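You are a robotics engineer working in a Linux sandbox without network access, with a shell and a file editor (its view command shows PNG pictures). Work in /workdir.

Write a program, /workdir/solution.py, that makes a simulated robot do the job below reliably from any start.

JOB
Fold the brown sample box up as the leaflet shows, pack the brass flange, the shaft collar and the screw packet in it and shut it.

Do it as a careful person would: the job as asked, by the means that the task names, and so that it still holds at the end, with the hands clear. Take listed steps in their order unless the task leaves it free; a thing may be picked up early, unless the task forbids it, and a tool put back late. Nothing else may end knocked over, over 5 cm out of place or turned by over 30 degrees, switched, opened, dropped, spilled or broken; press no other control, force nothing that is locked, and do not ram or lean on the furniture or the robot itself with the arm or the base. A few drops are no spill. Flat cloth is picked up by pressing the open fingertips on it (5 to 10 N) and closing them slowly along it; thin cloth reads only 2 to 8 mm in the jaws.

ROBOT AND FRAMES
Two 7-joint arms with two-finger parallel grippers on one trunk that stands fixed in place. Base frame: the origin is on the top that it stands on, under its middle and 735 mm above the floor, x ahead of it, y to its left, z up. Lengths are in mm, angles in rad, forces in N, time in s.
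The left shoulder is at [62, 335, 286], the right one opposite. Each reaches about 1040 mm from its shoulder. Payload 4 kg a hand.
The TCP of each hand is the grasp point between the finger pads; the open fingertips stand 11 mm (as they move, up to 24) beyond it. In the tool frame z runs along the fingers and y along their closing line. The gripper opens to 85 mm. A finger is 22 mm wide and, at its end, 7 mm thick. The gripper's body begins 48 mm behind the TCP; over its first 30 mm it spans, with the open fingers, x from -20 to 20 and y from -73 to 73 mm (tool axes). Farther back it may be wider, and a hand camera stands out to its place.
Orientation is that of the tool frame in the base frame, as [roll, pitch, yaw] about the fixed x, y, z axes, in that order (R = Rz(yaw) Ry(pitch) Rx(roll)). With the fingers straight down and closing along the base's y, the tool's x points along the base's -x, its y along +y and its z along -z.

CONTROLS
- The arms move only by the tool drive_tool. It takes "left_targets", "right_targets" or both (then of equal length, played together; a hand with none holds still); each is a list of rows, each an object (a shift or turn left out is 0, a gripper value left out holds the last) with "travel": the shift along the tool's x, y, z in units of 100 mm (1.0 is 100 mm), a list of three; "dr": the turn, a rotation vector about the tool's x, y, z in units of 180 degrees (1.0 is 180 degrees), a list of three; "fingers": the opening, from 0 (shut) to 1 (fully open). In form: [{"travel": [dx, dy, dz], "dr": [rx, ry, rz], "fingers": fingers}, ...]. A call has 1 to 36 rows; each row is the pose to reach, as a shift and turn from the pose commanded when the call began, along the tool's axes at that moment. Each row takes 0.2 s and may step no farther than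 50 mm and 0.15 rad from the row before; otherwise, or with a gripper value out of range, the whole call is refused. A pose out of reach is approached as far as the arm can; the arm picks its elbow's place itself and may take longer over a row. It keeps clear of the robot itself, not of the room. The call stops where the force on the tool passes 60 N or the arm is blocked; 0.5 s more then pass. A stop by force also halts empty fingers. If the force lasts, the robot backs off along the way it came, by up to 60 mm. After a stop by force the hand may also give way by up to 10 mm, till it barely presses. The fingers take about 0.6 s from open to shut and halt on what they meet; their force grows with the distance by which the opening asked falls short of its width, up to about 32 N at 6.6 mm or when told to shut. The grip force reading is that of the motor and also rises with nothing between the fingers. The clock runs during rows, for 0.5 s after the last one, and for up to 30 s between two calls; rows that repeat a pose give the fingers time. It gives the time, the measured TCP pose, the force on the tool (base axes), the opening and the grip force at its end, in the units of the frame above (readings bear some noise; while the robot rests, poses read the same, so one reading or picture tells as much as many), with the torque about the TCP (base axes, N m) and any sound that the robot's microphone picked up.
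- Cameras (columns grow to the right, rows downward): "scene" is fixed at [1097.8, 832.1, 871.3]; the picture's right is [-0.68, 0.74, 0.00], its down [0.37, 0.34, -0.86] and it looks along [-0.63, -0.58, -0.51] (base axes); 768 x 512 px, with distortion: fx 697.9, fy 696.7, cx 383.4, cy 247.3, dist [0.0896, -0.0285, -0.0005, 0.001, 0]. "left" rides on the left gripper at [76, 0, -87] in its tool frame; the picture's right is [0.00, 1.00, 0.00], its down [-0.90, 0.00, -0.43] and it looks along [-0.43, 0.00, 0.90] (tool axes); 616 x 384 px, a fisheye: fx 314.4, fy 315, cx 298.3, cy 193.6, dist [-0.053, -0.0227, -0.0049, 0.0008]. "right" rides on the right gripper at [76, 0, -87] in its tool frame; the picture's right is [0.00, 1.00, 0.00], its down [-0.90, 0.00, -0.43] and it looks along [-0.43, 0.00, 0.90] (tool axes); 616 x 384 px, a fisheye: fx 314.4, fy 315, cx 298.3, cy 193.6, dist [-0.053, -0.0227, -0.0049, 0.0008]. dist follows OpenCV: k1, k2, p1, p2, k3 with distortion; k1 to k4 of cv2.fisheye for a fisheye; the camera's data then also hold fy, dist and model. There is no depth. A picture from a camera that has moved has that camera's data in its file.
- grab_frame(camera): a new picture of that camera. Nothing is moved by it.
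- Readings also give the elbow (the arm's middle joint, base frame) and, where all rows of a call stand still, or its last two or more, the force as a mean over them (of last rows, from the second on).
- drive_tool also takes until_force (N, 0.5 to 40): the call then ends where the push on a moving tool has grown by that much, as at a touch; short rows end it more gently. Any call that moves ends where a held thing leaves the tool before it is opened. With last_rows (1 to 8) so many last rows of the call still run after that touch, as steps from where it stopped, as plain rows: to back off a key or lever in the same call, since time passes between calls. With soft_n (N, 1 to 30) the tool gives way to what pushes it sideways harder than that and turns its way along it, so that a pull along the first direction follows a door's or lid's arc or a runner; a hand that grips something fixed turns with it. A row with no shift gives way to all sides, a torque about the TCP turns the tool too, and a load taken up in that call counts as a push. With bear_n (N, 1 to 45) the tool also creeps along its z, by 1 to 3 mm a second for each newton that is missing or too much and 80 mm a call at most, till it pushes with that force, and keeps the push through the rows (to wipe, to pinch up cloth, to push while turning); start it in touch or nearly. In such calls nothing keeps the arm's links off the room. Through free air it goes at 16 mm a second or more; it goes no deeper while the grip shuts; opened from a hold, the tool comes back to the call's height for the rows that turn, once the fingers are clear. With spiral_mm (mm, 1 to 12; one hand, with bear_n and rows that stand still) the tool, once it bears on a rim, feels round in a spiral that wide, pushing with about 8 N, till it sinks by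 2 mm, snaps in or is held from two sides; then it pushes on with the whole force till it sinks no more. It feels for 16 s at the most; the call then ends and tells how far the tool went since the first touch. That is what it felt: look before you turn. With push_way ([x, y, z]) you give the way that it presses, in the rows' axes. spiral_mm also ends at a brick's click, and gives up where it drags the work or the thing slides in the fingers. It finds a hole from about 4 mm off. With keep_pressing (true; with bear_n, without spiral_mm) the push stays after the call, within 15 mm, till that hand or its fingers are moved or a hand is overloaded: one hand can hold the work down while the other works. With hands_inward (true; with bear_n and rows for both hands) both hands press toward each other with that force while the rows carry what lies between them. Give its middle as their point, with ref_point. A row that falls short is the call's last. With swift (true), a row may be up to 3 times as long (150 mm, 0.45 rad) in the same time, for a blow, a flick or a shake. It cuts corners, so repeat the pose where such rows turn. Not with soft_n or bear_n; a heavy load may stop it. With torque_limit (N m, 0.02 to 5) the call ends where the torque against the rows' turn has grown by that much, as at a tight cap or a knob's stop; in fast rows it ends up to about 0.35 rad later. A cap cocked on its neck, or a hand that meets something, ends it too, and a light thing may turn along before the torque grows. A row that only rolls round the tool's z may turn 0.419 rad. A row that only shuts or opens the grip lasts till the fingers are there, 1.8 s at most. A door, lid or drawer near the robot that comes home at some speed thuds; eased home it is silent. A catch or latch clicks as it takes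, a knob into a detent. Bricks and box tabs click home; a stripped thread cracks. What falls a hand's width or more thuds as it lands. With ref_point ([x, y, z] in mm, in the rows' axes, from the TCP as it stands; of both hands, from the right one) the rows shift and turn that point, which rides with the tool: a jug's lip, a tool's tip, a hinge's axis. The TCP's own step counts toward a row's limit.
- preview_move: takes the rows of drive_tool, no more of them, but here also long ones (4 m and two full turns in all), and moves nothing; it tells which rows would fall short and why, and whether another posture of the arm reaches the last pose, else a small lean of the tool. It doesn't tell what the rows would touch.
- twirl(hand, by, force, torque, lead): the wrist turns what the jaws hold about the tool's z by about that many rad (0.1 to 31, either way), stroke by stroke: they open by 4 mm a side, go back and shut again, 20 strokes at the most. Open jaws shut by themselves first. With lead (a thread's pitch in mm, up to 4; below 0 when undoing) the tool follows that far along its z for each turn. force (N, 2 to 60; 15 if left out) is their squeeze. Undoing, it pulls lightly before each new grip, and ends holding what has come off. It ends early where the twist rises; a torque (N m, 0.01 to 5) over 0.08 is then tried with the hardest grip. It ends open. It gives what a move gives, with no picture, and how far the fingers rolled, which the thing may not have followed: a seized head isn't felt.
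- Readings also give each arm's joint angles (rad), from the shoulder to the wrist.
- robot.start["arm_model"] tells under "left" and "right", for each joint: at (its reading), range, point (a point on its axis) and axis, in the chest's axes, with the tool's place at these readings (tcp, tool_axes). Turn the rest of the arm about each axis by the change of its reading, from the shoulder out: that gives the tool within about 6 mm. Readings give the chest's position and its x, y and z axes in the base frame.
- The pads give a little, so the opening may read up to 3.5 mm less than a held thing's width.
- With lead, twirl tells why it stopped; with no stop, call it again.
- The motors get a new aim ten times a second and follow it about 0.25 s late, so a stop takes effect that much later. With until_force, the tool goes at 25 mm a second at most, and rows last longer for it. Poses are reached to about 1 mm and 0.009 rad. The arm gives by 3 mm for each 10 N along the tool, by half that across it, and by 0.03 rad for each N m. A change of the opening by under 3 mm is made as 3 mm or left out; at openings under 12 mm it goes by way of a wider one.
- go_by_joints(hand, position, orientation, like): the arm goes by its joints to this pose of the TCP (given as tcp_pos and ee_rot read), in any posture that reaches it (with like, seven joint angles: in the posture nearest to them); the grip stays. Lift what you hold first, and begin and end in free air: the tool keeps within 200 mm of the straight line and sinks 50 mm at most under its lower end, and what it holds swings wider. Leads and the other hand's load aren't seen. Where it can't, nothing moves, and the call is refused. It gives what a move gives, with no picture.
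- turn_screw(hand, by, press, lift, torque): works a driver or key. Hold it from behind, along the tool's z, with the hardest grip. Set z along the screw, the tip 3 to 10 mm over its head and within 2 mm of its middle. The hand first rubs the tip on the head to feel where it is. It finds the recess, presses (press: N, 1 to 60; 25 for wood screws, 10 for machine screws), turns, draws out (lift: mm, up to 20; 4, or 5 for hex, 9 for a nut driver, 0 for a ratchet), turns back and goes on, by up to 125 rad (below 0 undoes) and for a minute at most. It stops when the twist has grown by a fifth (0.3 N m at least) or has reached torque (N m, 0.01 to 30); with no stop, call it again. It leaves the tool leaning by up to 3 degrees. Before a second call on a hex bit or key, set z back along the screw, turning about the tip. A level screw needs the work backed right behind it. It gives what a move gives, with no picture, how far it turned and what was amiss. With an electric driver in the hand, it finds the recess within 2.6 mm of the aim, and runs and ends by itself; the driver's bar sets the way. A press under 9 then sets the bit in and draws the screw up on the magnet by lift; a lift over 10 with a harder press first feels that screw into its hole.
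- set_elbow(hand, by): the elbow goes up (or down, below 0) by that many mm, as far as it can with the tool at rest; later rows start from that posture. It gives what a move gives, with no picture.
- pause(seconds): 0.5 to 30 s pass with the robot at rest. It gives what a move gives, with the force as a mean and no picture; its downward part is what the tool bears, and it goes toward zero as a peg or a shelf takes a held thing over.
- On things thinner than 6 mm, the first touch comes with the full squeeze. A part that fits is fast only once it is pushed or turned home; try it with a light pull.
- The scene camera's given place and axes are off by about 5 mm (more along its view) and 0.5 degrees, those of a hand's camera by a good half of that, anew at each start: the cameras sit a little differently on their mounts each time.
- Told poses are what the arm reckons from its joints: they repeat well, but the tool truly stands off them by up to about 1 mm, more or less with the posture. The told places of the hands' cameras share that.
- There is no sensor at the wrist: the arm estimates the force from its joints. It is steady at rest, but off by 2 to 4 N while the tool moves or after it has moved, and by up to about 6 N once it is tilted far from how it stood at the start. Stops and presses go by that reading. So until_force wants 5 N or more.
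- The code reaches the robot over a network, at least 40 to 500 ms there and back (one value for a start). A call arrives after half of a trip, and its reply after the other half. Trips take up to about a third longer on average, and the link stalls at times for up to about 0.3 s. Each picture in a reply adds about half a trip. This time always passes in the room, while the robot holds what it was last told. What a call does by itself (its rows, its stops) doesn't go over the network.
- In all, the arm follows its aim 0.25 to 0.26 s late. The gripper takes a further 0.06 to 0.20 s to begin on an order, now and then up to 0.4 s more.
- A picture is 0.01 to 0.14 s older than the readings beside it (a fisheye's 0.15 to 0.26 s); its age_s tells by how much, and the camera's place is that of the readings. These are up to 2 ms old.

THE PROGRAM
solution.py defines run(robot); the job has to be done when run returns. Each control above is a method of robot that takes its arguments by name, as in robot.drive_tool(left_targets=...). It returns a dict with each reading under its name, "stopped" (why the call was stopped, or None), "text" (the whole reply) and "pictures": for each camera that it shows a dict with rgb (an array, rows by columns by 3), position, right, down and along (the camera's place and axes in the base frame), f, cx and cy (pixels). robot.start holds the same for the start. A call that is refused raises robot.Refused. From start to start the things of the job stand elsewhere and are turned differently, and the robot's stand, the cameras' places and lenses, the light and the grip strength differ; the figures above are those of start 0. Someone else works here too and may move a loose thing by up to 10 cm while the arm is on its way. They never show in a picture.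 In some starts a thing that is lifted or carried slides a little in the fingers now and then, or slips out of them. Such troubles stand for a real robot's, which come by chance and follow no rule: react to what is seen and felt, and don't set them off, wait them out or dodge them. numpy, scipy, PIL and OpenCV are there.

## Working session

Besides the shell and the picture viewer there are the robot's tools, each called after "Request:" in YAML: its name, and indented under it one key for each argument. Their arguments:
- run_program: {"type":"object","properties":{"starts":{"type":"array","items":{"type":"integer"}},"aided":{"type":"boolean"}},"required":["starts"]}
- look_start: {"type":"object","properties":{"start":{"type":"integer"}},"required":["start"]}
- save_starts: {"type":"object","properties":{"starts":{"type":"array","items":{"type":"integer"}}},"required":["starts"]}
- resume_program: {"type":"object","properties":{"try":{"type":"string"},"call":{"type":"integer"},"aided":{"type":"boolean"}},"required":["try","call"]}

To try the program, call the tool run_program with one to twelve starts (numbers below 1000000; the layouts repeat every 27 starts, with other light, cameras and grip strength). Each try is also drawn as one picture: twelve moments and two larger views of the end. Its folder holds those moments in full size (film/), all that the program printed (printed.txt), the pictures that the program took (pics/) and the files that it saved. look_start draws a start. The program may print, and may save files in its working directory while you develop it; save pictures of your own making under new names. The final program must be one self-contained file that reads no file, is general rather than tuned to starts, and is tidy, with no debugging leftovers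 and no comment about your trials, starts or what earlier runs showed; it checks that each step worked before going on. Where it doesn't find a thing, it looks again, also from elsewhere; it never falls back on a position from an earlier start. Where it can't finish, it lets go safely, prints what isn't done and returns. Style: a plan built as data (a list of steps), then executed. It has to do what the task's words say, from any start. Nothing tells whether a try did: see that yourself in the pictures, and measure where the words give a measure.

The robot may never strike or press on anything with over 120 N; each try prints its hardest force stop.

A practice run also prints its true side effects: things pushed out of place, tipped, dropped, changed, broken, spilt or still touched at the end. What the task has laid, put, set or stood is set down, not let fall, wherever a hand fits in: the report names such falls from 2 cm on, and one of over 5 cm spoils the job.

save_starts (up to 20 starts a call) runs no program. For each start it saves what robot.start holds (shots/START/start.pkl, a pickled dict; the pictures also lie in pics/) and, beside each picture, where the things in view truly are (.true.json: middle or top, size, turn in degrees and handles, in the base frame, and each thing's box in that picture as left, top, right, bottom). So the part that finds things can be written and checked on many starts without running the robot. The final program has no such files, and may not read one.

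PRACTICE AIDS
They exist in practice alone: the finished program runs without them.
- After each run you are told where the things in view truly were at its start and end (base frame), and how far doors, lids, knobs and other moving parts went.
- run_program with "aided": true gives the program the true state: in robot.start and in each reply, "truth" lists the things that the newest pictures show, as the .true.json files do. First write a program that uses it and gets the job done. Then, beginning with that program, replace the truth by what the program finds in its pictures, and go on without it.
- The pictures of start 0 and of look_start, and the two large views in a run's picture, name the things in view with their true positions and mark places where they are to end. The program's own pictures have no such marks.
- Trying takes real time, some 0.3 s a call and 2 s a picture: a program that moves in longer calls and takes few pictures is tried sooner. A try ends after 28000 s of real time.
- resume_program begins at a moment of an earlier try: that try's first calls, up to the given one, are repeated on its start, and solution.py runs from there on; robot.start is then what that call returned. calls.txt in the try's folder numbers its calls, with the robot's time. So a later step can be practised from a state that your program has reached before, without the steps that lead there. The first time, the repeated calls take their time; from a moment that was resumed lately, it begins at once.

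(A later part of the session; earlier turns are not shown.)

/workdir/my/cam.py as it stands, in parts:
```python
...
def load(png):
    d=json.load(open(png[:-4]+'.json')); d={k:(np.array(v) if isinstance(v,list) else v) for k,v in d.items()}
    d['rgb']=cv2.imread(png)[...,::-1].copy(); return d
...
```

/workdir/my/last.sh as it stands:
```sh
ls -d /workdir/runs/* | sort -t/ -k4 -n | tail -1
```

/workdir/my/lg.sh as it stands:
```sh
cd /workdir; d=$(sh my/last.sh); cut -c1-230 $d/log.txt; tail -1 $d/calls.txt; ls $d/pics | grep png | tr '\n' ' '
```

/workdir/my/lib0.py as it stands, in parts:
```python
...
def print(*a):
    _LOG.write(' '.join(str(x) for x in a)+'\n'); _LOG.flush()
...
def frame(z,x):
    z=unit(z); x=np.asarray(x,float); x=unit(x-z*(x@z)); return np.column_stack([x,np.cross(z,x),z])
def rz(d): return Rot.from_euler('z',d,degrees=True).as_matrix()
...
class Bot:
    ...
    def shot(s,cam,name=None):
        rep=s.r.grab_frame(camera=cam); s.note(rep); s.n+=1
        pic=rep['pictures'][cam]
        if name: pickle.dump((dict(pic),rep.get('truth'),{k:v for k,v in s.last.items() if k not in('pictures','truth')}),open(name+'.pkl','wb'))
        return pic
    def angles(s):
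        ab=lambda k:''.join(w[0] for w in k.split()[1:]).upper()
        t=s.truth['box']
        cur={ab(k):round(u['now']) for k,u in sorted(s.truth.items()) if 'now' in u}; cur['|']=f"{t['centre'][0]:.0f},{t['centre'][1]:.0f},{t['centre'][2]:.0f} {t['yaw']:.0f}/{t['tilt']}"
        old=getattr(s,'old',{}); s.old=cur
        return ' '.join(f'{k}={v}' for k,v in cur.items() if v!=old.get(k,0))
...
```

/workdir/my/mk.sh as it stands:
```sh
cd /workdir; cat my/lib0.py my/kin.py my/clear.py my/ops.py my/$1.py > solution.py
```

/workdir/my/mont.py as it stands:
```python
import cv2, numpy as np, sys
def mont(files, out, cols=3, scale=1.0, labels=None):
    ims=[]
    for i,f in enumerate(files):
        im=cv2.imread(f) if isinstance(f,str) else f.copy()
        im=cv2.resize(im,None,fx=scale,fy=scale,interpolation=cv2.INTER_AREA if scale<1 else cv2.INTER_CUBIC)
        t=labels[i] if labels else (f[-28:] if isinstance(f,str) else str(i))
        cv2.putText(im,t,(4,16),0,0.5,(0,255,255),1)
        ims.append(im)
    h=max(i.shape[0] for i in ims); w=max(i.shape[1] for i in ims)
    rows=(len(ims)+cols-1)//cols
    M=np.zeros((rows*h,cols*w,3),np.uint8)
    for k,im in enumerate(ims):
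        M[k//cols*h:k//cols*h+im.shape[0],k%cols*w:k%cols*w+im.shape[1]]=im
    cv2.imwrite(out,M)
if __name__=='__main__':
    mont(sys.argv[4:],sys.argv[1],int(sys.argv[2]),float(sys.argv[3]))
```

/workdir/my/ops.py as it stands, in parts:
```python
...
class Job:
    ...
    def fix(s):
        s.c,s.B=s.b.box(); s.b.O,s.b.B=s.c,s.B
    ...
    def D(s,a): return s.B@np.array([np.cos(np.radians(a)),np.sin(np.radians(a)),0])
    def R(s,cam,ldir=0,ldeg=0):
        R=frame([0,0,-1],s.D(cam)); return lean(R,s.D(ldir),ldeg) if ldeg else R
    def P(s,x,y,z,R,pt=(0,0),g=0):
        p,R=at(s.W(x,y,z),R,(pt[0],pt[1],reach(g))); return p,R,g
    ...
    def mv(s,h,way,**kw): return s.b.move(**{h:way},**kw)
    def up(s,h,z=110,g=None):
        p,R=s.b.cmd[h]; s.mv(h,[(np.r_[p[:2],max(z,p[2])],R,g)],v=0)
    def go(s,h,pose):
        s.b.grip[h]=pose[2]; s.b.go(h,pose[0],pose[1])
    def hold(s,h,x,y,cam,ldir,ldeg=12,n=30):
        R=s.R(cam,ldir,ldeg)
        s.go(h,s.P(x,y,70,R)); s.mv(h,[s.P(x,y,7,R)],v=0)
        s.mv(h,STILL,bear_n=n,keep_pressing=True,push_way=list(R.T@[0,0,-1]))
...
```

View /workdir/runs/030_start20/film.png

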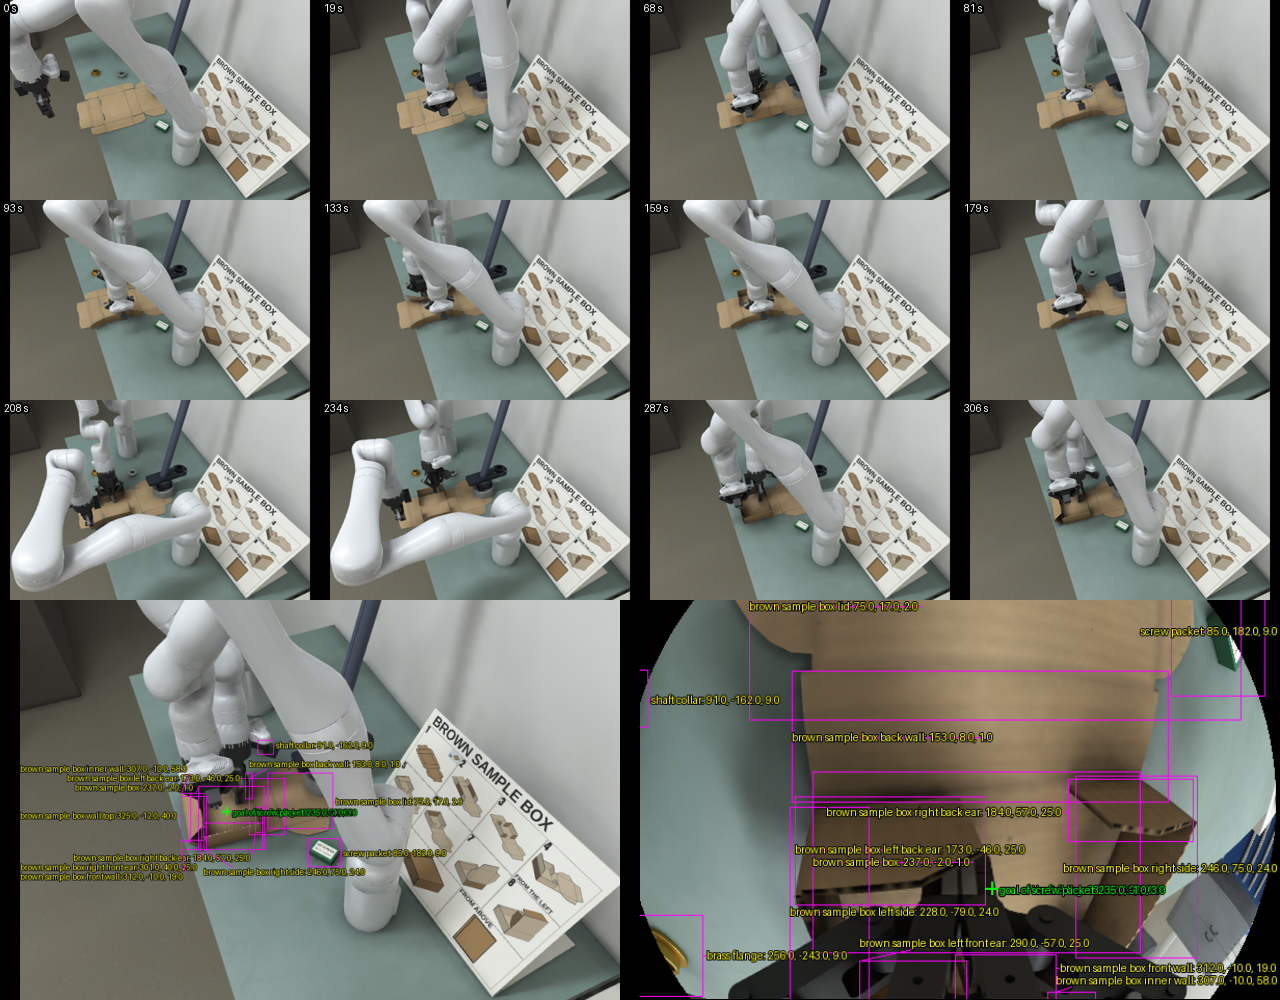

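View /workdir/my/leaf1.png

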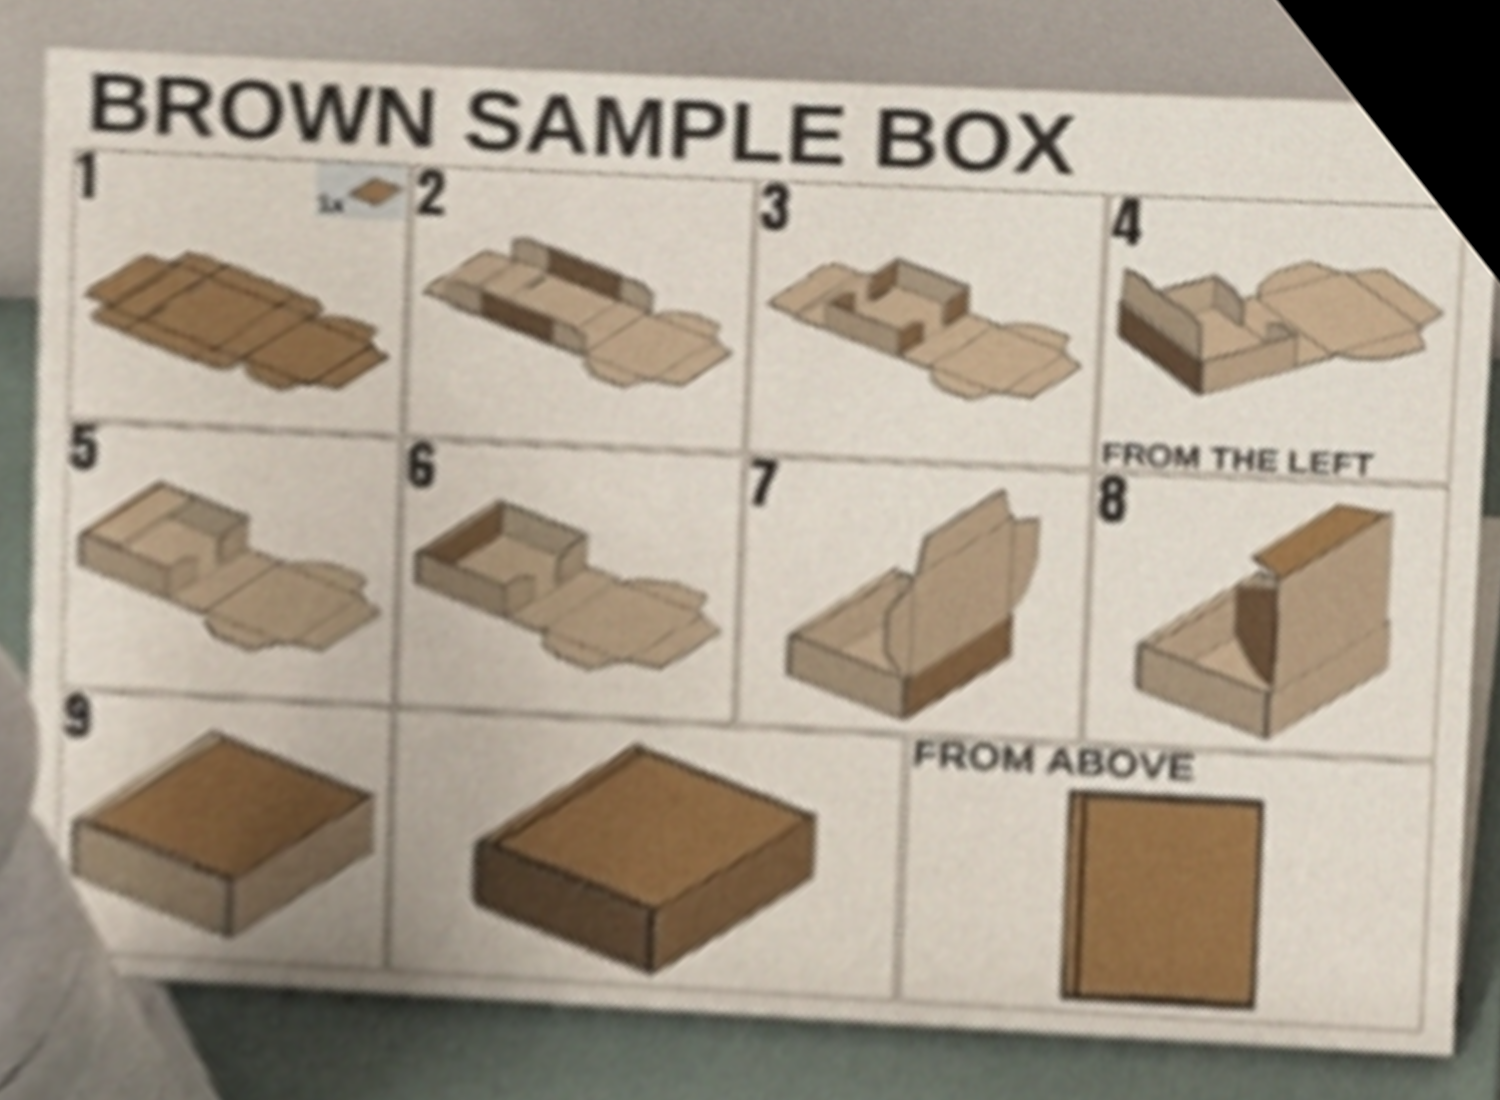

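```bash
cd /workdir; python3 -c "
import json,glob
for f in sorted(glob.glob('shots/20/pics/*.true.json')):
    d=json.load(open(f)); print(f,[k for k in d]); 
    if 'scene' in f:
        for t in d['things']: print({k:v for k,v in t.items() if k!='box'})
"
```

```text
shots/20/pics/000_left.true.json ['time_s', 'things']
shots/20/pics/000_right.true.json ['time_s', 'things']
shots/20/pics/000_scene.true.json ['time_s', 'things']
{'name': 'brown sample box', 'centre': [234.0, -3.0, 2.0], 'size': [153.0, 123.0, 3.0], 'yaw': 85.0, 'tilt': 0, 'foot_top_z': [0.0, 3.0]}
{'name': 'brass flange', 'centre': [256.0, -243.0, 9.0], 'size': [44.0, 44.0, 18.0], 'yaw': 132.0, 'tilt': 0, 'foot_top_z': [0.0, 18.0]}
{'name': 'brown sample box inside', 'top': [232.0, -3.0, 3.0], 'size': [126.0, 86.0], 'yaw': 85.0}
{'name': 'shaft collar', 'centre': [142.0, -176.0, 9.0], 'size': [40.0, 40.0, 17.0], 'yaw': -160.0, 'tilt': 0, 'foot_top_z': [0.0, 17.0]}
{'name': 'screw packet', 'centre': [85.0, 182.0, 9.0], 'size': [55.0, 36.0, 18.0], 'yaw': 123.0, 'tilt': 0, 'foot_top_z': [0.0, 18.0]}
{'name': 'brown sample box right front ear', 'centre': [329.0, 87.0, 2.0], 'handles': [[351.0, 81.0, 2.0]], 'moves': 'turns', 'axis': [-0.09, -1.0, 0.0], 'pivot': [301.0, 91.0, 2.0], 'now': -0.0, 'shut_open': [90.0, 0.0]}
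{'name': 'brown sample box inner wall', 'centre': [369.0, -16.0, 2.0], 'handles': [[383.0, -17.0, 2.0]], 'moves': 'turns', 'axis': [-0.09, -1.0, 0.0], 'pivot': [347.0, -14.0, 2.0], 'now': -0.0, 'shut_open': [90.0, 0.0]}
{'name': 'brown sample box wall top', 'centre': [344.0, -13.0, 2.0], 'moves': 'turns', 'axis': [-0.09, -1.0, 0.0], 'pivot': [340.0, -13.0, 2.0], 'now': -0.0, 'shut_open': [90.0, 0.0]}
{'name': 'brown sample box front wall', 'centre': [318.0, -11.0, 2.0], 'moves': 'turns', 'axis': [-0.09, -1.0, 0.0], 'pivot': [295.0, -9.0, 2.0], 'now': -0.0, 'shut_open': [90.0, 0.0]}
{'name': 'brown sample box right side', 'centre': [243.0, 95.0, 2.0], 'moves': 'turns', 'axis': [1.0, -0.09, 0.0], 'pivot': [241.0, 73.0, 2.0], 'now': -0.0, 'shut_open': [90.0, 0.0]}
{'name': 'brown sample box left front ear', 'centre': [311.0, -110.0, 2.0], 'handles': [[334.0, -103.0, 2.0]], 'moves': 'turns', 'axis': [-0.09, -1.0, 0.0], 'pivot': [283.0, -108.0, 2.0], 'now': -0.0, 'shut_open': [90.0, 0.0]}
{'name': 'brown sample box right back ear', 'centre': [160.0, 103.0, 2.0], 'handles': [[140.0, 100.0, 2.0]], 'moves': 'turns', 'axis': [0.09, 1.0, 0.0], 'pivot': [185.0, 101.0, 2.0], 'now': 0.0, 'shut_open': [90.0, 0.0]}
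{'name': 'brown sample box left side', 'centre': [225.0, -102.0, 2.0], 'moves': 'turns', 'axis': [-1.0, 0.09, 0.0], 'pivot': [227.0, -80.0, 2.0], 'now': -0.0, 'shut_open': [90.0, 0.0]}
{'name': 'brown sample box back wall', 'centre': [150.0, 4.0, 2.0], 'moves': 'turns', 'axis': [0.09, 1.0, 0.0], 'pivot': [173.0, 2.0, 2.0], 'now': -0.0, 'shut_open': [90.0, 0.0]}
{'name': 'brown sample box left back ear', 'centre': [142.0, -94.0, 2.0], 'handles': [[124.0, -84.0, 2.0]], 'moves': 'turns', 'axis': [0.09, 1.0, 0.0], 'pivot': [167.0, -97.0, 2.0], 'now': 0.0, 'shut_open': [90.0, 0.0]}
{'name': 'brown sample box right lid wing', 'centre': [77.0, 100.0, 2.0], 'handles': [[67.0, 113.0, 2.0]], 'moves': 'turns', 'axis': [1.0, -0.09, 0.0], 'pivot': [78.0, 83.0, 2.0], 'now': 0.0, 'shut_open': [90.0, 0.0]}
```

```bash
cd /workdir; cat > my/e14.py <<'E'
BASE=98
def run(robot):
    j=Job(robot); b=j.b; h='left'; x=42
    def I(y,z,w,l): Q=j.R(0,-90,l); return j.P(x,y,z,Q,(0,np.sign(Q[:,1]@j.D(90))*w/2),g=w/85)
    j.mv(h,[I(-30,110,55,15),I(-62,95,55,30)],v=0)
    j.mv(h,[I(-58,75,55,30),I(-52,64,55,30)])
    j.mv(h,[I(-36,60,53,30),I(-21,55,50,30)])
    j.mv(h,[I(-20,47,48,25),I(-21,40,45,20)])
    j.mv(h,[I(-23,33,42,15),I(-26,27,38,10)])
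    j.mv(h,[I(-30,21,33,5),I(-35,17,28,0)])
    j.mv(h,[I(-39,16,24,0)]*2)
    j.mv(h,[I(-43,16,20,0)]*2)
    j.mv(h,[I(-48,16,14,0)]*2)
    j.mv(h,[I(-54,16,7,0)]*3)
    j.mv(h,[I(-58,16,0,0)]*3)
    j.mv(h,[I(-45,16,26,0)]*3+[I(-45,90,26,0)]); b.shot(h)
E
sh my/mk.sh e14
```

```text
(no output)
```

Request:
resume_program:
  try: "030_start20"
  call: 98
  aided: true

```text
start 20: the program ran to its end; ended at 330 s after 13 calls; force stops 0; side effects: sample box is still touched; picture: runs/031_start20/film.png
truly, at the start (base frame, mm): brown sample box middle [234.0, -3.0, 2.0], turned 85.0 degrees; brass flange middle [256.0, -243.0, 9.0], turned 132.0 degrees; brown sample box inside top [232.0, -3.0, 3.0], turned 85.0 degrees; shaft collar middle [142.0, -176.0, 9.0], turned -160.0 degrees; screw packet middle [85.0, 182.0, 9.0], turned 123.0 degrees; brown sample box right front ear middle [329.0, 87.0, 2.0], turned to -0.0 degrees (shut 90.0, open 0.0); brown sample box inner wall middle [369.0, -16.0, 2.0], turned to -0.0 degrees (shut 90.0, open 0.0); brown sample box wall top middle [344.0, -13.0, 2.0], turned to -0.0 degrees (shut 90.0, open 0.0); brown sample box front wall middle [318.0, -11.0, 2.0], turned to -0.0 degrees (shut 90.0, open 0.0); brown sample box right side middle [243.0, 95.0, 2.0], turned to -0.0 degrees (shut 90.0, open 0.0); brown sample box left front ear middle [311.0, -110.0, 2.0], turned to -0.0 degrees (shut 90.0, open 0.0); brown sample box right back ear middle [160.0, 103.0, 2.0], turned to 0.0 degrees (shut 90.0, open 0.0); brown sample box left side middle [225.0, -102.0, 2.0], turned to -0.0 degrees (shut 90.0, open 0.0); brown sample box back wall middle [150.0, 4.0, 2.0], turned to -0.0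 degrees (shut 90.0, open 0.0); brown sample box left back ear middle [142.0, -94.0, 2.0], turned to 0.0 degrees (shut 90.0, open 0.0); brown sample box right lid wing middle [77.0, 100.0, 2.0], turned to 0.0 degrees (shut 90.0, open 0.0)
truly, at the end (base frame, mm): brown sample box middle [236.0, -2.0, 1.0], turned 83.0 degrees; brass flange middle [256.0, -243.0, 9.0], turned 132.0 degrees; brown sample box inside top [234.0, -1.0, 3.0], turned 83.0 degrees; shaft collar middle [91.0, -162.0, 9.0], turned -161.0 degrees; screw packet middle [85.0, 182.0, 9.0], turned 123.0 degrees; brown sample box left back ear middle [172.0, -46.0, 25.0], turned to 89.0 degrees (shut 90.0, open 0.0); brown sample box left side middle [227.0, -79.0, 24.0], turned to 87.3 degrees (shut 90.0, open 0.0); brown sample box back wall middle [152.0, 8.0, 2.0], turned to 0.3 degrees (shut 90.0, open 0.0); brown sample box inner wall middle [305.0, -10.0, 54.0], turned to 64.0 degrees (shut 90.0, open 0.0); brown sample box right back ear middle [183.0, 57.0, 25.0], turned to 88.1 degrees (shut 90.0, open 0.0); brown sample box wall top middle [325.0, -12.0, 41.0], turned to 37.2 degrees (shut 90.0, open 0.0); brown sample box right front ear middle [300.0, 40.0, 25.0], turned to 88.6 degrees (shut 90.0, open 0.0); brown sample box left front ear middle [289.0, -57.0, 25.0], turned to 88.7 degrees (shut 90.0, open 0.0); brown sample box front wall middle [311.0, -10.0, 19.0], turned to 52.1 degrees (shut 90.0, open 0.0); brown sample box right side middle [245.0, 75.0, 24.0], turned to 87.5 degrees (shut 90.0, open 0.0); brown sample box lid middle [74.0, 18.0, 2.0], turned to -0.2 degrees (shut 90.0, open 0.0)
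truly, parts that move: brown sample box right front ear turns from 90 (shut) to 0 (open) degrees: -0 at the start, -26.8 to 165.8 on the way, 88.6 at the end; brown sample box inner wall turns from 90 (shut) to 0 (open) degrees: -0 at the start, -8.7 to 115.6 on the way, 64 at the end; brown sample box wall top turns from 90 (shut) to 0 (open) degrees: -0 at the start, -0 to 98.3 on the way, 37.2 at the end; brown sample box front wall turns from 90 (shut) to 0 (open) degrees: -0 at the start, -0.1 to 90.8 on the way, 52.1 at the end; brown sample box right side turns from 90 (shut) to 0 (open) degrees: -0 at the start, -0 to 145.6 on the way, 87.5 at the end; brown sample box left front ear turns from 90 (shut) to 0 (open) degrees: -0 at the start, -26.1 to 164.9 on the way, 88.7 at the end; brown sample box right back ear turns from 90 (shut) to 0 (open) degrees: 0 at the start, -26.8 to 165.1 on the way, 88.1 at the end; brown sample box left side turns from 90 (shut) to 0 (open) degrees: -0 at the start, -0 to 145.3 on the way, 87.3 at the end
```

```bash
cd /workdir; sh my/lg.sh
```

```text
#100 l [ 41.5 -86.1  66.4]   F [ 0 -3  0] o56   FW=49 IW=35 LBE=89 LFE=89 LS=87 RBE=88 RFE=89 RS=88 WT=66 |=237,-1,1 83/0
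#101 l [ 41.5 -57.3  61.1] err [-0.5 -4.6  1.3] rot 1.1 F [ 0 -8 -1] o54   FW=72 IW=40 WT=60
#102 l [ 41.7 -53.3  54.2] err [-0.3 -4.1  2.4]  F [ 3 -8  3] o48   FW=70 IW=60 LS=89 RS=89 WT=59 |=236,-1,1 84/0
#103 l [ 41.8 -48.6  49.3] err [-0.2 -0.1  4.1]  F [ 2 -2 10] o41 c21  FW=78 IW=102 LFE=91 LS=90 RFE=91 RS=90 WT=26 |=235,-1,1 84/0
#104 l [ 41.6 -48.8  39.9]   F [2 0 1] o26 c7 ['stopped in row 2 (left hand): the held thing left the tool; the commanded pose is now the measured one'] FW=87 IW=104 LFE=89 RFE=89 WT=49 |=236,-1,1 84/0
#105 l [ 41.7 -50.7  39. ]   F [1 1 2] o24 c9  FW=88 LFE=90 RFE=90 WT=54
#106 l [ 41.8 -51.8  39.3]   F [1 2 1] o20 c11  FW=89 IW=106 LS=89 WT=57
#107 l [ 42.3 -53.9  39.2]   F [2 2 1] o14 c13  FW=90 IW=111 WT=60
#108 l [ 42.3 -56.   39. ] err [ 0.3  1.5 -0.9]  F [1 3 2] o10 c15  IW=116 WT=64
#109 l [ 42.1 -56.3  39. ] err [ 0.1  1.7 -1. ]  F [2 3 2] o9 c15  RS=89 |=236,-1,1 83/0
#110 l [ 42.4 -58.2 112.7]   F [ 0 -2  1] o26   FW=52 IW=64 LFE=89 LS=87 RFE=89 RS=88 WT=37 |=236,-2,1 83/0
111 329.6 s grab_frame
123_left.png 137_left.png 
```

```bash
cd /workdir; ls runs | tail -2; sh my/lg.sh
```

```text
030_start20
031_start20
#100 l [ 41.5 -86.1  66.4]   F [ 0 -3  0] o56   FW=49 IW=35 LBE=89 LFE=89 LS=87 RBE=88 RFE=89 RS=88 WT=66 |=237,-1,1 83/0
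#101 l [ 41.5 -57.3  61.1] err [-0.5 -4.6  1.3] rot 1.1 F [ 0 -8 -1] o54   FW=72 IW=40 WT=60
#102 l [ 41.7 -53.3  54.2] err [-0.3 -4.1  2.4]  F [ 3 -8  3] o48   FW=70 IW=60 LS=89 RS=89 WT=59 |=236,-1,1 84/0
#103 l [ 41.8 -48.6  49.3] err [-0.2 -0.1  4.1]  F [ 2 -2 10] o41 c21  FW=78 IW=102 LFE=91 LS=90 RFE=91 RS=90 WT=26 |=235,-1,1 84/0
#104 l [ 41.6 -48.8  39.9]   F [2 0 1] o26 c7 ['stopped in row 2 (left hand): the held thing left the tool; the commanded pose is now the measured one'] FW=87 IW=104 LFE=89 RFE=89 WT=49 |=236,-1,1 84/0
#105 l [ 41.7 -50.7  39. ]   F [1 1 2] o24 c9  FW=88 LFE=90 RFE=90 WT=54
#106 l [ 41.8 -51.8  39.3]   F [1 2 1] o20 c11  FW=89 IW=106 LS=89 WT=57
#107 l [ 42.3 -53.9  39.2]   F [2 2 1] o14 c13  FW=90 IW=111 WT=60
#108 l [ 42.3 -56.   39. ] err [ 0.3  1.5 -0.9]  F [1 3 2] o10 c15  IW=116 WT=64
#109 l [ 42.1 -56.3  39. ] err [ 0.1  1.7 -1. ]  F [2 3 2] o9 c15  RS=89 |=236,-1,1 83/0
#110 l [ 42.4 -58.2 112.7]   F [ 0 -2  1] o26   FW=52 IW=64 LFE=89 LS=87 RFE=89 RS=88 WT=37 |=236,-2,1 83/0
111 329.6 s grab_frame
123_left.png 137_left.png 
```

```bash
cd /workdir; cat > my/e15.py <<'E'
BASE=108
def run(robot):
    j=Job(robot); b=j.b; h='left'; x=42
    def I(y,z,w,l): Q=j.R(0,-90,l); return j.P(x,y,z,Q,(0,np.sign(Q[:,1]@j.D(90))*w/2),g=w/85)
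    j.up('right',100)
    R=j.R(180,180,20)
    j.go('right',j.P(-45,-58,85,R)); j.mv('right',[j.P(-45,-58,56,R)])
    for z in(50,47,44,41,38):
        j.mv('right',[j.P(-45,-58,z,R)]*2)
    j.mv(h,[I(-50,16,12,0)]*3)
    j.mv(h,[I(-46,16,16,0)]*3)
    j.mv(h,[I(-50,16,12,0)]*3)
    j.mv('right',[j.P(-45,-58,80,R)])
    j.mv(h,[I(-45,16,26,0)]*3+[I(-45,90,26,0)]); b.shot(h)
E
sh my/mk.sh e15
```

```text
(no output)
```

Request:
resume_program:
  try: "031_start20"
  call: 108
  aided: true

```text
start 20: the program ran to its end; ended at 353 s after 16 calls; force stops 0; side effects: none; picture: runs/032_start20/film.png
truly, at the start (base frame, mm): brown sample box middle [234.0, -3.0, 2.0], turned 85.0 degrees; brass flange middle [256.0, -243.0, 9.0], turned 132.0 degrees; brown sample box inside top [232.0, -3.0, 3.0], turned 85.0 degrees; shaft collar middle [142.0, -176.0, 9.0], turned -160.0 degrees; screw packet middle [85.0, 182.0, 9.0], turned 123.0 degrees; brown sample box right front ear middle [329.0, 87.0, 2.0], turned to -0.0 degrees (shut 90.0, open 0.0); brown sample box inner wall middle [369.0, -16.0, 2.0], turned to -0.0 degrees (shut 90.0, open 0.0); brown sample box wall top middle [344.0, -13.0, 2.0], turned to -0.0 degrees (shut 90.0, open 0.0); brown sample box front wall middle [318.0, -11.0, 2.0], turned to -0.0 degrees (shut 90.0, open 0.0); brown sample box right side middle [243.0, 95.0, 2.0], turned to -0.0 degrees (shut 90.0, open 0.0); brown sample box left front ear middle [311.0, -110.0, 2.0], turned to -0.0 degrees (shut 90.0, open 0.0); brown sample box right back ear middle [160.0, 103.0, 2.0], turned to 0.0 degrees (shut 90.0, open 0.0); brown sample box left side middle [225.0, -102.0, 2.0], turned to -0.0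 degrees (shut 90.0, open 0.0); brown sample box back wall middle [150.0, 4.0, 2.0], turned to -0.0 degrees (shut 90.0, open 0.0); brown sample box left back ear middle [142.0, -94.0, 2.0], turned to 0.0 degrees (shut 90.0, open 0.0); brown sample box right lid wing middle [77.0, 100.0, 2.0], turned to 0.0 degrees (shut 90.0, open 0.0)
truly, at the end (base frame, mm): brown sample box middle [235.0, -2.0, 2.0], turned 85.0 degrees; brass flange middle [256.0, -243.0, 9.0], turned 132.0 degrees; brown sample box inside top [234.0, -2.0, 3.0], turned 85.0 degrees; shaft collar middle [91.0, -162.0, 9.0], turned -161.0 degrees; screw packet middle [85.0, 182.0, 9.0], turned 123.0 degrees; brown sample box wall top middle [294.0, -8.0, 46.0], turned to 91.7 degrees (shut 90.0, open 0.0); brown sample box front wall middle [297.0, -8.0, 24.0], turned to 89.4 degrees (shut 90.0, open 0.0); brown sample box inner wall middle [290.0, -7.0, 24.0], turned to 87.4 degrees (shut 90.0, open 0.0); brown sample box left side middle [228.0, -79.0, 24.0], turned to 89.6 degrees (shut 90.0, open 0.0); brown sample box right side middle [243.0, 74.0, 24.0], turned to 89.6 degrees (shut 90.0, open 0.0); brown sample box left back ear middle [172.0, -48.0, 24.0], turned to 89.0 degrees (shut 90.0, open 0.0); brown sample box right back ear middle [181.0, 54.0, 24.0], turned to 88.1 degrees (shut 90.0, open 0.0); brown sample box back wall middle [152.0, 6.0, 2.0], turned to -0.1 degrees (shut 90.0, open 0.0); brown sample box left lid wing middle [62.0, -75.0, 2.0], turned to 0.0 degrees (shut 90.0, open 0.0); brown sample box lid middle [73.0, 13.0, 2.0], turned to 0.1 degrees (shut 90.0, open 0.0); brown sample box right lid wing middle [78.0, 101.0, 2.0], turned to -0.0 degrees (shut 90.0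, open 0.0)
truly, parts that move: brown sample box right front ear turns from 90 (shut) to 0 (open) degrees: -0 at the start, -0 to 90.8 on the way, 89.6 at the end; brown sample box inner wall turns from 90 (shut) to 0 (open) degrees: -0 at the start, -0 to 115.6 on the way, 87.4 at the end; brown sample box wall top turns from 90 (shut) to 0 (open) degrees: -0 at the start, -0 to 93.2 on the way, 91.7 at the end; brown sample box front wall turns from 90 (shut) to 0 (open) degrees: -0 at the start, -0 to 90.3 on the way, 89.4 at the end; brown sample box right side turns from 90 (shut) to 0 (open) degrees: -0 at the start, -0 to 90.4 on the way, 89.6 at the end; brown sample box left front ear turns from 90 (shut) to 0 (open) degrees: -0 at the start, -0 to 90.8 on the way, 89.6 at the end; brown sample box right back ear turns from 90 (shut) to 0 (open) degrees: 0 at the start, 0 to 88.2 on the way, 88.1 at the end; brown sample box left side turns from 90 (shut) to 0 (open) degrees: -0 at the start, -0 to 90.4 on the way, 89.6 at the end
```

```bash
cd /workdir; sh my/lg.sh
```

```text
#113 r [-53.4 -58.   78.2]   F [1 0 0]  c18  FW=90 IW=116 LBE=89 LFE=90 LS=89 RBE=88 RFE=90 RS=89 WT=64 |=237,-1,2 83/0
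#114 r [-53.  -57.6  76. ] err [0.2 0.4 3.4]  F [ 0  0 11]  c17  IW=112 WT=68
#115 r [-52.9 -57.4  74.9] err [0.3 0.6 5.3]  F [-2  3 18]  c16  IW=102 WT=78
#116 r [-53.1 -57.5  74.2] err [0.1 0.5 7.6]  F [-4  3 24]  c16  IW=101 WT=79
#117 r [-53.2 -57.6  74. ] err [ 0.   0.4 10.4]  F [-4  3 31]  c16 ['heard: click, click'] IW=100 WT=80 |=237,-1,2 83/1
#118 r [-53.2 -57.8  73.8] err [ 0.1  0.2 13.2]  F [-5  4 40]  c17  |=237,-1,3 84/1
#119 l [ 41.6 -57.8  40.1] err [-0.4 -1.8  0.3]  F [ 1 -4  2] o12 c15  BW=-1 FW=89 IW=88 WT=92 |=236,-1,3 84/1
#120 l [ 41.9 -55.1  40.1]   F [ 1 -4  1] o16 c15  LS=90 RS=90 WT=93
#121 l [ 41.7 -57.1  40.2]   F [ 0 -5  1] o12 c15  FW=90 IW=87 |=236,-1,2 84/1
#122 r [-53.7 -57.4  88.9] err [ -0.5   0.6 -13.7]  F [-1 -1  1]    BW=0 FW=89 WT=92 |=235,-2,2 85/0
#123 l [ 41.7 -58.  113.2]   F [ 1 -2  1] o26 c14  
124 352.4 s grab_frame
153_left.png 
```

```bash
cd /workdir
cat >> my/ops.py <<'E'
    def turn(s,h,sx,y,cam,to,dyaw,via=(0,0),lift=30):
        R=s.R(cam); G=lambda z,w: s.P(sx*76.5,y,z,R,g=w/85)
        s.go(h,G(90,30)); s.mv(h,[G(20,30)],v=0); s.mv(h,[(None,None,0)])
        p=s.b.cmd[h][0]; c0=s.c+np.r_[via,0]; to=np.r_[to,0]
        T=lambda c,a,z: (c+rz(a)@(p-s.c)+[0,0,z],rz(a)@R)
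        n=int(abs(dyaw)/8)+1
        s.mv(h,[T(c0,0,1),T(c0,0,lift)]+[T(c0,dyaw*i/n,lift) for i in range(1,n+1)]+[T(to,dyaw,lift),T(to,dyaw,0)])
        s.mv(h,[(None,None,.3)]*3); s.up(h,120); s.b.shot(h); s.fix(); print(s.b.angles())
    def tab(s,h,hinge,out,L,peak=174,dwell=10):
        R=s.R(out); u=np.array([np.cos(np.radians(out)),np.sin(np.radians(out))]); r=L-6.5
        tip=lambda d,z: s.P(*(np.array(hinge)+d*u),z,R,(-11,0))
        def arc(a,r,n): a=np.radians(a); return tip(r*np.cos(a)-n*np.sin(a),1.5+r*np.sin(a)+n*np.cos(a))
        s.go(h,tip(L+8,70)); s.mv(h,[tip(L+8,-0.7)],v=0)
        s.mv(h,[arc(0,r,-2.2)],step=3)
        s.mv(h,[arc(a,r,-2) for a in range(6,91,6)])
        s.mv(h,[arc(a,r-2,-1.5) for a in(105,120,135,150,160,peak)])
        s.r.pause(seconds=dwell)
        s.mv(h,[arc(t,r-2,-1.5) for t in(160,145,130,115,100,85,70)]+[tip(25,70)])
E
cat > my/e16.py <<'E'
BASE=124
def run(robot):
    j=Job(robot); b=j.b
    b.go('left',(330,260,200),frame([0,0,-1],[0.3,1,0]))
    j.up('right',120)
    j.turn('right',-1,20,90,(135,0),-175,via=(60,0))
    j.go('right',j.P(128,176,120,j.R(0)))
    j.hold('left',-35,135,180,180,15); b.shot('right')
    j.tab('right',(72.5,176),0,36.5)
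    j.up('left'); j.go('left',j.P(-128,176,120,j.R(180))); b.shot('left'); j.fix()
    j.hold('right',35,135,0,0,15); b.shot('left')
    j.tab('left',(-72.5,176),180,36.5)
    j.go('left',j.P(-30,270,120,j.R(90))); b.shot('left')
    j.tab('left',(-30,219.5),90,37.5); b.shot('left')
E
sh my/mk.sh e16
```

```text
(no output)
```

Request:
resume_program:
  try: "032_start20"
  call: 124
  aided: true

```text
start 20: the program ran to its end; ended at 429 s after 31 calls; force stops 1, the hardest at 60 N; side effects: sample box lid is still touched; picture: runs/033_start20/film.png
truly, at the start (base frame, mm): brown sample box middle [234.0, -3.0, 2.0], turned 85.0 degrees; brass flange middle [256.0, -243.0, 9.0], turned 132.0 degrees; brown sample box inside top [232.0, -3.0, 3.0], turned 85.0 degrees; shaft collar middle [142.0, -176.0, 9.0], turned -160.0 degrees; screw packet middle [85.0, 182.0, 9.0], turned 123.0 degrees; brown sample box right front ear middle [329.0, 87.0, 2.0], turned to -0.0 degrees (shut 90.0, open 0.0); brown sample box inner wall middle [369.0, -16.0, 2.0], turned to -0.0 degrees (shut 90.0, open 0.0); brown sample box wall top middle [344.0, -13.0, 2.0], turned to -0.0 degrees (shut 90.0, open 0.0); brown sample box front wall middle [318.0, -11.0, 2.0], turned to -0.0 degrees (shut 90.0, open 0.0); brown sample box right side middle [243.0, 95.0, 2.0], turned to -0.0 degrees (shut 90.0, open 0.0); brown sample box left front ear middle [311.0, -110.0, 2.0], turned to -0.0 degrees (shut 90.0, open 0.0); brown sample box right back ear middle [160.0, 103.0, 2.0], turned to 0.0 degrees (shut 90.0, open 0.0); brown sample box left side middle [225.0, -102.0, 2.0], turned to -0.0 degrees (shut 90.0, open 0.0); brown sample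 box back wall middle [150.0, 4.0, 2.0], turned to -0.0 degrees (shut 90.0, open 0.0); brown sample box left back ear middle [142.0, -94.0, 2.0], turned to 0.0 degrees (shut 90.0, open 0.0); brown sample box right lid wing middle [77.0, 100.0, 2.0], turned to 0.0 degrees (shut 90.0, open 0.0)
truly, at the end (base frame, mm): brown sample box middle [135.0, 0.0, 2.0], turned -90.0 degrees; brown sample box inside top [137.0, 0.0, 3.0], turned -90.0 degrees; shaft collar middle [91.0, -162.0, 9.0], turned -161.0 degrees; screw packet middle [85.0, 182.0, 9.0], turned 123.0 degrees; brown sample box right lid wing middle [301.0, -69.0, 18.0], turned to 102.7 degrees (shut 90.0, open 0.0); brown sample box left lid wing middle [302.0, 88.0, 2.0], turned to 0.7 degrees (shut 90.0, open 0.0); brown sample box lid middle [299.0, -1.0, 2.0], turned to 0.1 degrees (shut 90.0, open 0.0); brown sample box back wall middle [220.0, -1.0, 2.0], turned to -0.1 degrees (shut 90.0, open 0.0); brown sample box right back ear middle [195.0, -52.0, 24.0], turned to 87.6 degrees (shut 90.0, open 0.0); brown sample box lid flap middle [373.0, -1.0, 2.0], turned to -0.0 degrees (shut 90.0, open 0.0); brown sample box left back ear middle [194.0, 51.0, 24.0], turned to 88.9 degrees (shut 90.0, open 0.0); brown sample box right side middle [135.0, -77.0, 24.0], turned to 89.5 degrees (shut 90.0, open 0.0); brown sample box left side middle [136.0, 76.0, 24.0], turned to 89.8 degrees (shut 90.0, open 0.0); brown sample box inner wall middle [81.0, 0.0, 24.0], turned to 87.4 degrees (shut 90.0, open 0.0); brown sample box wall top middle [77.0, 0.0, 46.0], turned to 91.7 degrees (shut 90.0, open 0.0); brown sample box front wall middle [74.0, 0.0, 24.0], turned to 89.4 degrees (shut 90.0, open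 0.0)
truly, parts that move: brown sample box right front ear turns from 90 (shut) to 0 (open) degrees: -0 at the start, -0 to 89.8 on the way, 89.6 at the end; brown sample box inner wall turns from 90 (shut) to 0 (open) degrees: -0 at the start, -0 to 115.6 on the way, 87.4 at the end; brown sample box wall top turns from 90 (shut) to 0 (open) degrees: -0 at the start, -0 to 93.2 on the way, 91.7 at the end; brown sample box front wall turns from 90 (shut) to 0 (open) degrees: -0 at the start, -0 to 90.3 on the way, 89.4 at the end; brown sample box right side turns from 90 (shut) to 0 (open) degrees: -0 at the start, -0 to 89.6 on the way, 89.5 at the end; brown sample box left front ear turns from 90 (shut) to 0 (open) degrees: -0 at the start, -0 to 89.8 on the way, 89.6 at the end; brown sample box right back ear turns from 90 (shut) to 0 (open) degrees: 0 at the start, 0 to 88.2 on the way, 87.6 at the end; brown sample box left side turns from 90 (shut) to 0 (open) degrees: -0 at the start, -0 to 89.8 on the way, 89.8 at the end
```

```bash
cd /workdir; sh my/lg.sh
```

```text
#130 r [-76.   19.8  42.9]   F [ 1 -1  0] o3   FW=89 IW=87 LBE=89 LFE=90 LS=90 RBE=88 RS=90 WT=92 |=235,-2,2 85/0
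#131 r [71.5 86.5 43.9]   F [-1  1  2] o3   |=135,0,2 -90/0
#132 r [71.4 86.  43.9]   F [-1  1  2] o26   

#138 l [-40.4 135.7  28.4] err [ 0.8  0.7 -1.8]  F [-7 -4 29]    
#142 r [120.  175.4  24. ] err [ 6.5 -0.6  0.7]  F [12  3  7]    LLW=1
#143 r [ 87.2 176.   55.1] err [ 1.7 -0.  -0.4]  F [4 1 1]    RLW=86
#144 r [ 56.1 176.2  31.1]   F [2 2 4]  c11  RLW=171
#146 r [108.6 176.5  94.5]   F [ 0 -1  2]    RLW=103
#152 r [ 41.4 134.8  28.2] err [ 0.2 -0.2 -2. ]  F [ 1 -3 30]    
#155 l [-127.7  175.4   23.9]   F [-1  2  0]   ['stopped in row 2 (left hand): the force on the tool passed its limit at 60 N (the readings are from after the stop); the commanded pose is now the measured one'] 
155 428.6 s drive_tool
154_left.png 166_right.png 171_right.png 182_left.png 187_left.png 
```

```bash
cd /workdir; python3 - <<'E'
s=open('my/ops.py').read()
s=s.replace("s.go(h,tip(L+8,70)); s.mv(h,[tip(L+8,-0.7)],v=0)","s.go(h,tip(L+8,70)); s.mv(h,[tip(L+8,40),tip(L+8,12),tip(L+8,4),tip(L+8,1.5),tip(L+8,-0.7)],v=0)")
s=s.replace("def tab(s,h,hinge,out,L,peak=174,dwell=10):\n        R=s.R(out);","def tab(s,h,hinge,out,L,peak=174,dwell=10,flip=False):\n        R=s.R(out+180*flip);").replace("z,R,(-11,0))\n        def arc(a,r,n): a=np.radians(a); return tip(r*np.cos(a)-n*np.sin(a),1.5+r*np.sin(a)+n*np.cos(a))\n        s.go(h,tip(L+8","z,R,(11 if flip else -11,0))\n        def arc(a,r,n): a=np.radians(a); return tip(r*np.cos(a)-n*np.sin(a),1.5+r*np.sin(a)+n*np.cos(a))\n        s.go(h,tip(L+8")
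open('my/ops.py','w').write(s)
E
cat > my/e17.py <<'E'
BASE=153
def run(robot):
    j=Job(robot); b=j.b
    j.tab('left',(-72.5,176),180,36.5,dwell=1)
    j.go('left',j.P(-30,270,120,j.R(90))); b.shot('left')
    j.tab('left',(-30,219.5),90,37.5); b.shot('left')
    j.up('right',120); j.go('left',j.P(-20,270,120,j.R(90))); j.fix()
    R=j.R(90,90,8); G=lambda z,w: j.P(76.5,0,z,R,g=w/85)
    j.go('right',G(90,30)); j.mv('right',[G(20,30)],v=0); j.mv('right',[(None,None,0)])
    R=j.R(90); h='left'
    tip=lambda y,z: j.P(-20,y,z,R,(-11,0))
    def arc(a,r,n=-2): a=np.radians(a); return tip(61.5+r*np.cos(a)-n*np.sin(a),1.5+r*np.sin(a)+n*np.cos(a))
    j.mv(h,[tip(228,40),tip(228,12),tip(228,4),tip(228,1.5),tip(228,0)],v=0)
    j.mv(h,[arc(0,159,-1.5),arc(1,156.5)]+[arc(a,156-a/4) for a in(3,6,10,15,20,25,30)]); b.shot(h)
    j.mv(h,[arc(a,148-(a-30)/3) for a in(40,50,60)]); b.shot(h)
    j.mv(h,[arc(a,138) for a in(70,80,90)]); b.shot(h); b.shot('scene')
E
sh my/mk.sh e17
```

```text
(no output)
```

Request:
resume_program:
  try: "033_start20"
  call: 153
  aided: true

```text
start 20: the program ran to its end; ended at 496 s after 31 calls; force stops 0; side effects: sample box right side is still touched; picture: runs/034_start20/film.png
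truly, at the start (base frame, mm): brown sample box middle [234.0, -3.0, 2.0], turned 85.0 degrees; brass flange middle [256.0, -243.0, 9.0], turned 132.0 degrees; brown sample box inside top [232.0, -3.0, 3.0], turned 85.0 degrees; shaft collar middle [142.0, -176.0, 9.0], turned -160.0 degrees; screw packet middle [85.0, 182.0, 9.0], turned 123.0 degrees; brown sample box right front ear middle [329.0, 87.0, 2.0], turned to -0.0 degrees (shut 90.0, open 0.0); brown sample box inner wall middle [369.0, -16.0, 2.0], turned to -0.0 degrees (shut 90.0, open 0.0); brown sample box wall top middle [344.0, -13.0, 2.0], turned to -0.0 degrees (shut 90.0, open 0.0); brown sample box front wall middle [318.0, -11.0, 2.0], turned to -0.0 degrees (shut 90.0, open 0.0); brown sample box right side middle [243.0, 95.0, 2.0], turned to -0.0 degrees (shut 90.0, open 0.0); brown sample box left front ear middle [311.0, -110.0, 2.0], turned to -0.0 degrees (shut 90.0, open 0.0); brown sample box right back ear middle [160.0, 103.0, 2.0], turned to 0.0 degrees (shut 90.0, open 0.0); brown sample box left side middle [225.0, -102.0, 2.0], turned to -0.0 degrees (shut 90.0, open 0.0); brown sample box back wall middle [150.0, 4.0, 2.0], turned to -0.0 degrees (shut 90.0, open 0.0); brown sample box left back ear middle [142.0, -94.0, 2.0], turned to 0.0 degrees (shut 90.0, open 0.0); brown sample box right lid wing middle [77.0, 100.0, 2.0], turned to 0.0 degrees (shut 90.0, open 0.0)
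truly, at the end (base frame, mm): brown sample box middle [135.0, -1.0, 2.0], turned -90.0 degrees; brass flange middle [256.0, -243.0, 9.0], turned 132.0 degrees; brown sample box inside top [137.0, -1.0, 3.0], turned -90.0 degrees; shaft collar middle [91.0, -162.0, 9.0], turned -161.0 degrees; screw packet middle [85.0, 182.0, 9.0], turned 123.0 degrees; brown sample box right side middle [135.0, -78.0, 24.0], turned to 90.0 degrees (shut 90.0, open 0.0); brown sample box right back ear middle [195.0, -53.0, 24.0], turned to 87.6 degrees (shut 90.0, open 0.0); brown sample box right front ear middle [77.0, -49.0, 24.0], turned to 89.6 degrees (shut 90.0, open 0.0); brown sample box inner wall middle [81.0, -1.0, 24.0], turned to 87.6 degrees (shut 90.0, open 0.0); brown sample box wall top middle [77.0, -1.0, 46.0], turned to 91.5 degrees (shut 90.0, open 0.0); brown sample box front wall middle [74.0, -1.0, 24.0], turned to 89.4 degrees (shut 90.0, open 0.0); brown sample box back wall middle [220.0, -1.0, 2.0], turned to -0.1 degrees (shut 90.0, open 0.0); brown sample box left front ear middle [77.0, 47.0, 24.0], turned to 89.6 degrees (shut 90.0, open 0.0); brown sample box left back ear middle [194.0, 50.0, 24.0], turned to 88.8 degrees (shut 90.0, open 0.0); brown sample box right lid wing middle [288.0, -70.0, 43.0], turned to 102.6 degrees (shut 90.0, open 0.0); brown sample box left lid wing middle [288.0, 69.0, 43.0], turned to 95.9 degrees (shut 90.0, open 0.0)
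truly, parts that move: brown sample box right front ear turns from 90 (shut) to 0 (open) degrees: -0 at the start, -0 to 89.6 on the way, 89.6 at the end; brown sample box inner wall turns from 90 (shut) to 0 (open) degrees: -0 at the start, -0 to 87.6 on the way, 87.6 at the end; brown sample box wall top turns from 90 (shut) to 0 (open) degrees: -0 at the start, -0 to 91.7 on the way, 91.5 at the end; brown sample box front wall turns from 90 (shut) to 0 (open) degrees: -0 at the start, -0 to 89.4 on the way, 89.4 at the end; brown sample box right side turns from 90 (shut) to 0 (open) degrees: -0 at the start, -0 to 90 on the way, 90 at the end; brown sample box left front ear turns from 90 (shut) to 0 (open) degrees: -0 at the start, -0 to 89.6 on the way, 89.6 at the end; brown sample box right back ear turns from 90 (shut) to 0 (open) degrees: 0 at the start, 0 to 88.1 on the way, 87.6 at the end; brown sample box left side turns from 90 (shut) to 0 (open) degrees: -0 at the start, -0 to 89.8 on the way, 89.7 at the end
```

```bash
cd /workdir; sh my/lg.sh
```

```text
#156 l [-119.4  175.8   23.8] err [-5.9 -0.2  0.5]  F [-14   4   7]    FW=89 IW=87 LBE=89 LLW=1 LS=90 RBE=88 RLW=103 RS=90 WT=92 |=135,0,2 -90/0
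#157 l [-87.1 175.4  54.7] err [-1.6 -0.6 -0.8]  F [-3  2  3]    IW=88 LLW=85
#158 l [-55.7 175.6  30.4]   F [-3 -1  4]  c10  LLW=172 |=136,0,2 -90/0
#160 l [-108.2  175.7   94.2]   F [-1  1  1]    LLW=96
#165 l [-30.2 266.8  23.9] err [-0.2  5.3  0.6]  F [-2 10  2]    LF=1
#166 l [-30.  234.4  57. ] err [0.  1.9 0.5]  F [1 3 3]  c24  LF=85 |=135,-1,2 -90/0
#167 l [-29.4 202.1  30.8]   F [-1  2  3]  c3  LF=172
#169 l [-30.  255.3  93. ]   F [-1  3  0]    LF=103
#176 r [76.6  3.  42.5]   F [ 0 -1  1] o3   |=136,-1,2 -90/0
#178 l [-20.7 205.1  99.6] err [-0.7  3.   1.6]  F [-2  6  4]    BW=12 L=23 |=132,-3,2 -89/0
#180 l [-20.5 142.9 143.5]   F [-1  1  0]  c20  BW=11 L=65 |=135,-1,2 -90/0
#182 l [-20.5  74.1 163.4]   F [-2  1  1]  c5  BW=0
184 495.8 s grab_frame
188_left.png 198_left.png 207_left.png 216_left.png 218_left.png 220_left.png 221_scene.png 
```

```bash
cd /workdir; d=runs/034_start20; python3 my/mont.py my/a.png 3 0.7 $d/pics/216_left.png $d/pics/218_left.png $d/pics/220_left.png $d/pics/221_scene.png $(ls $d/film/*.png | tail -2)
```

```text
(no output)
```

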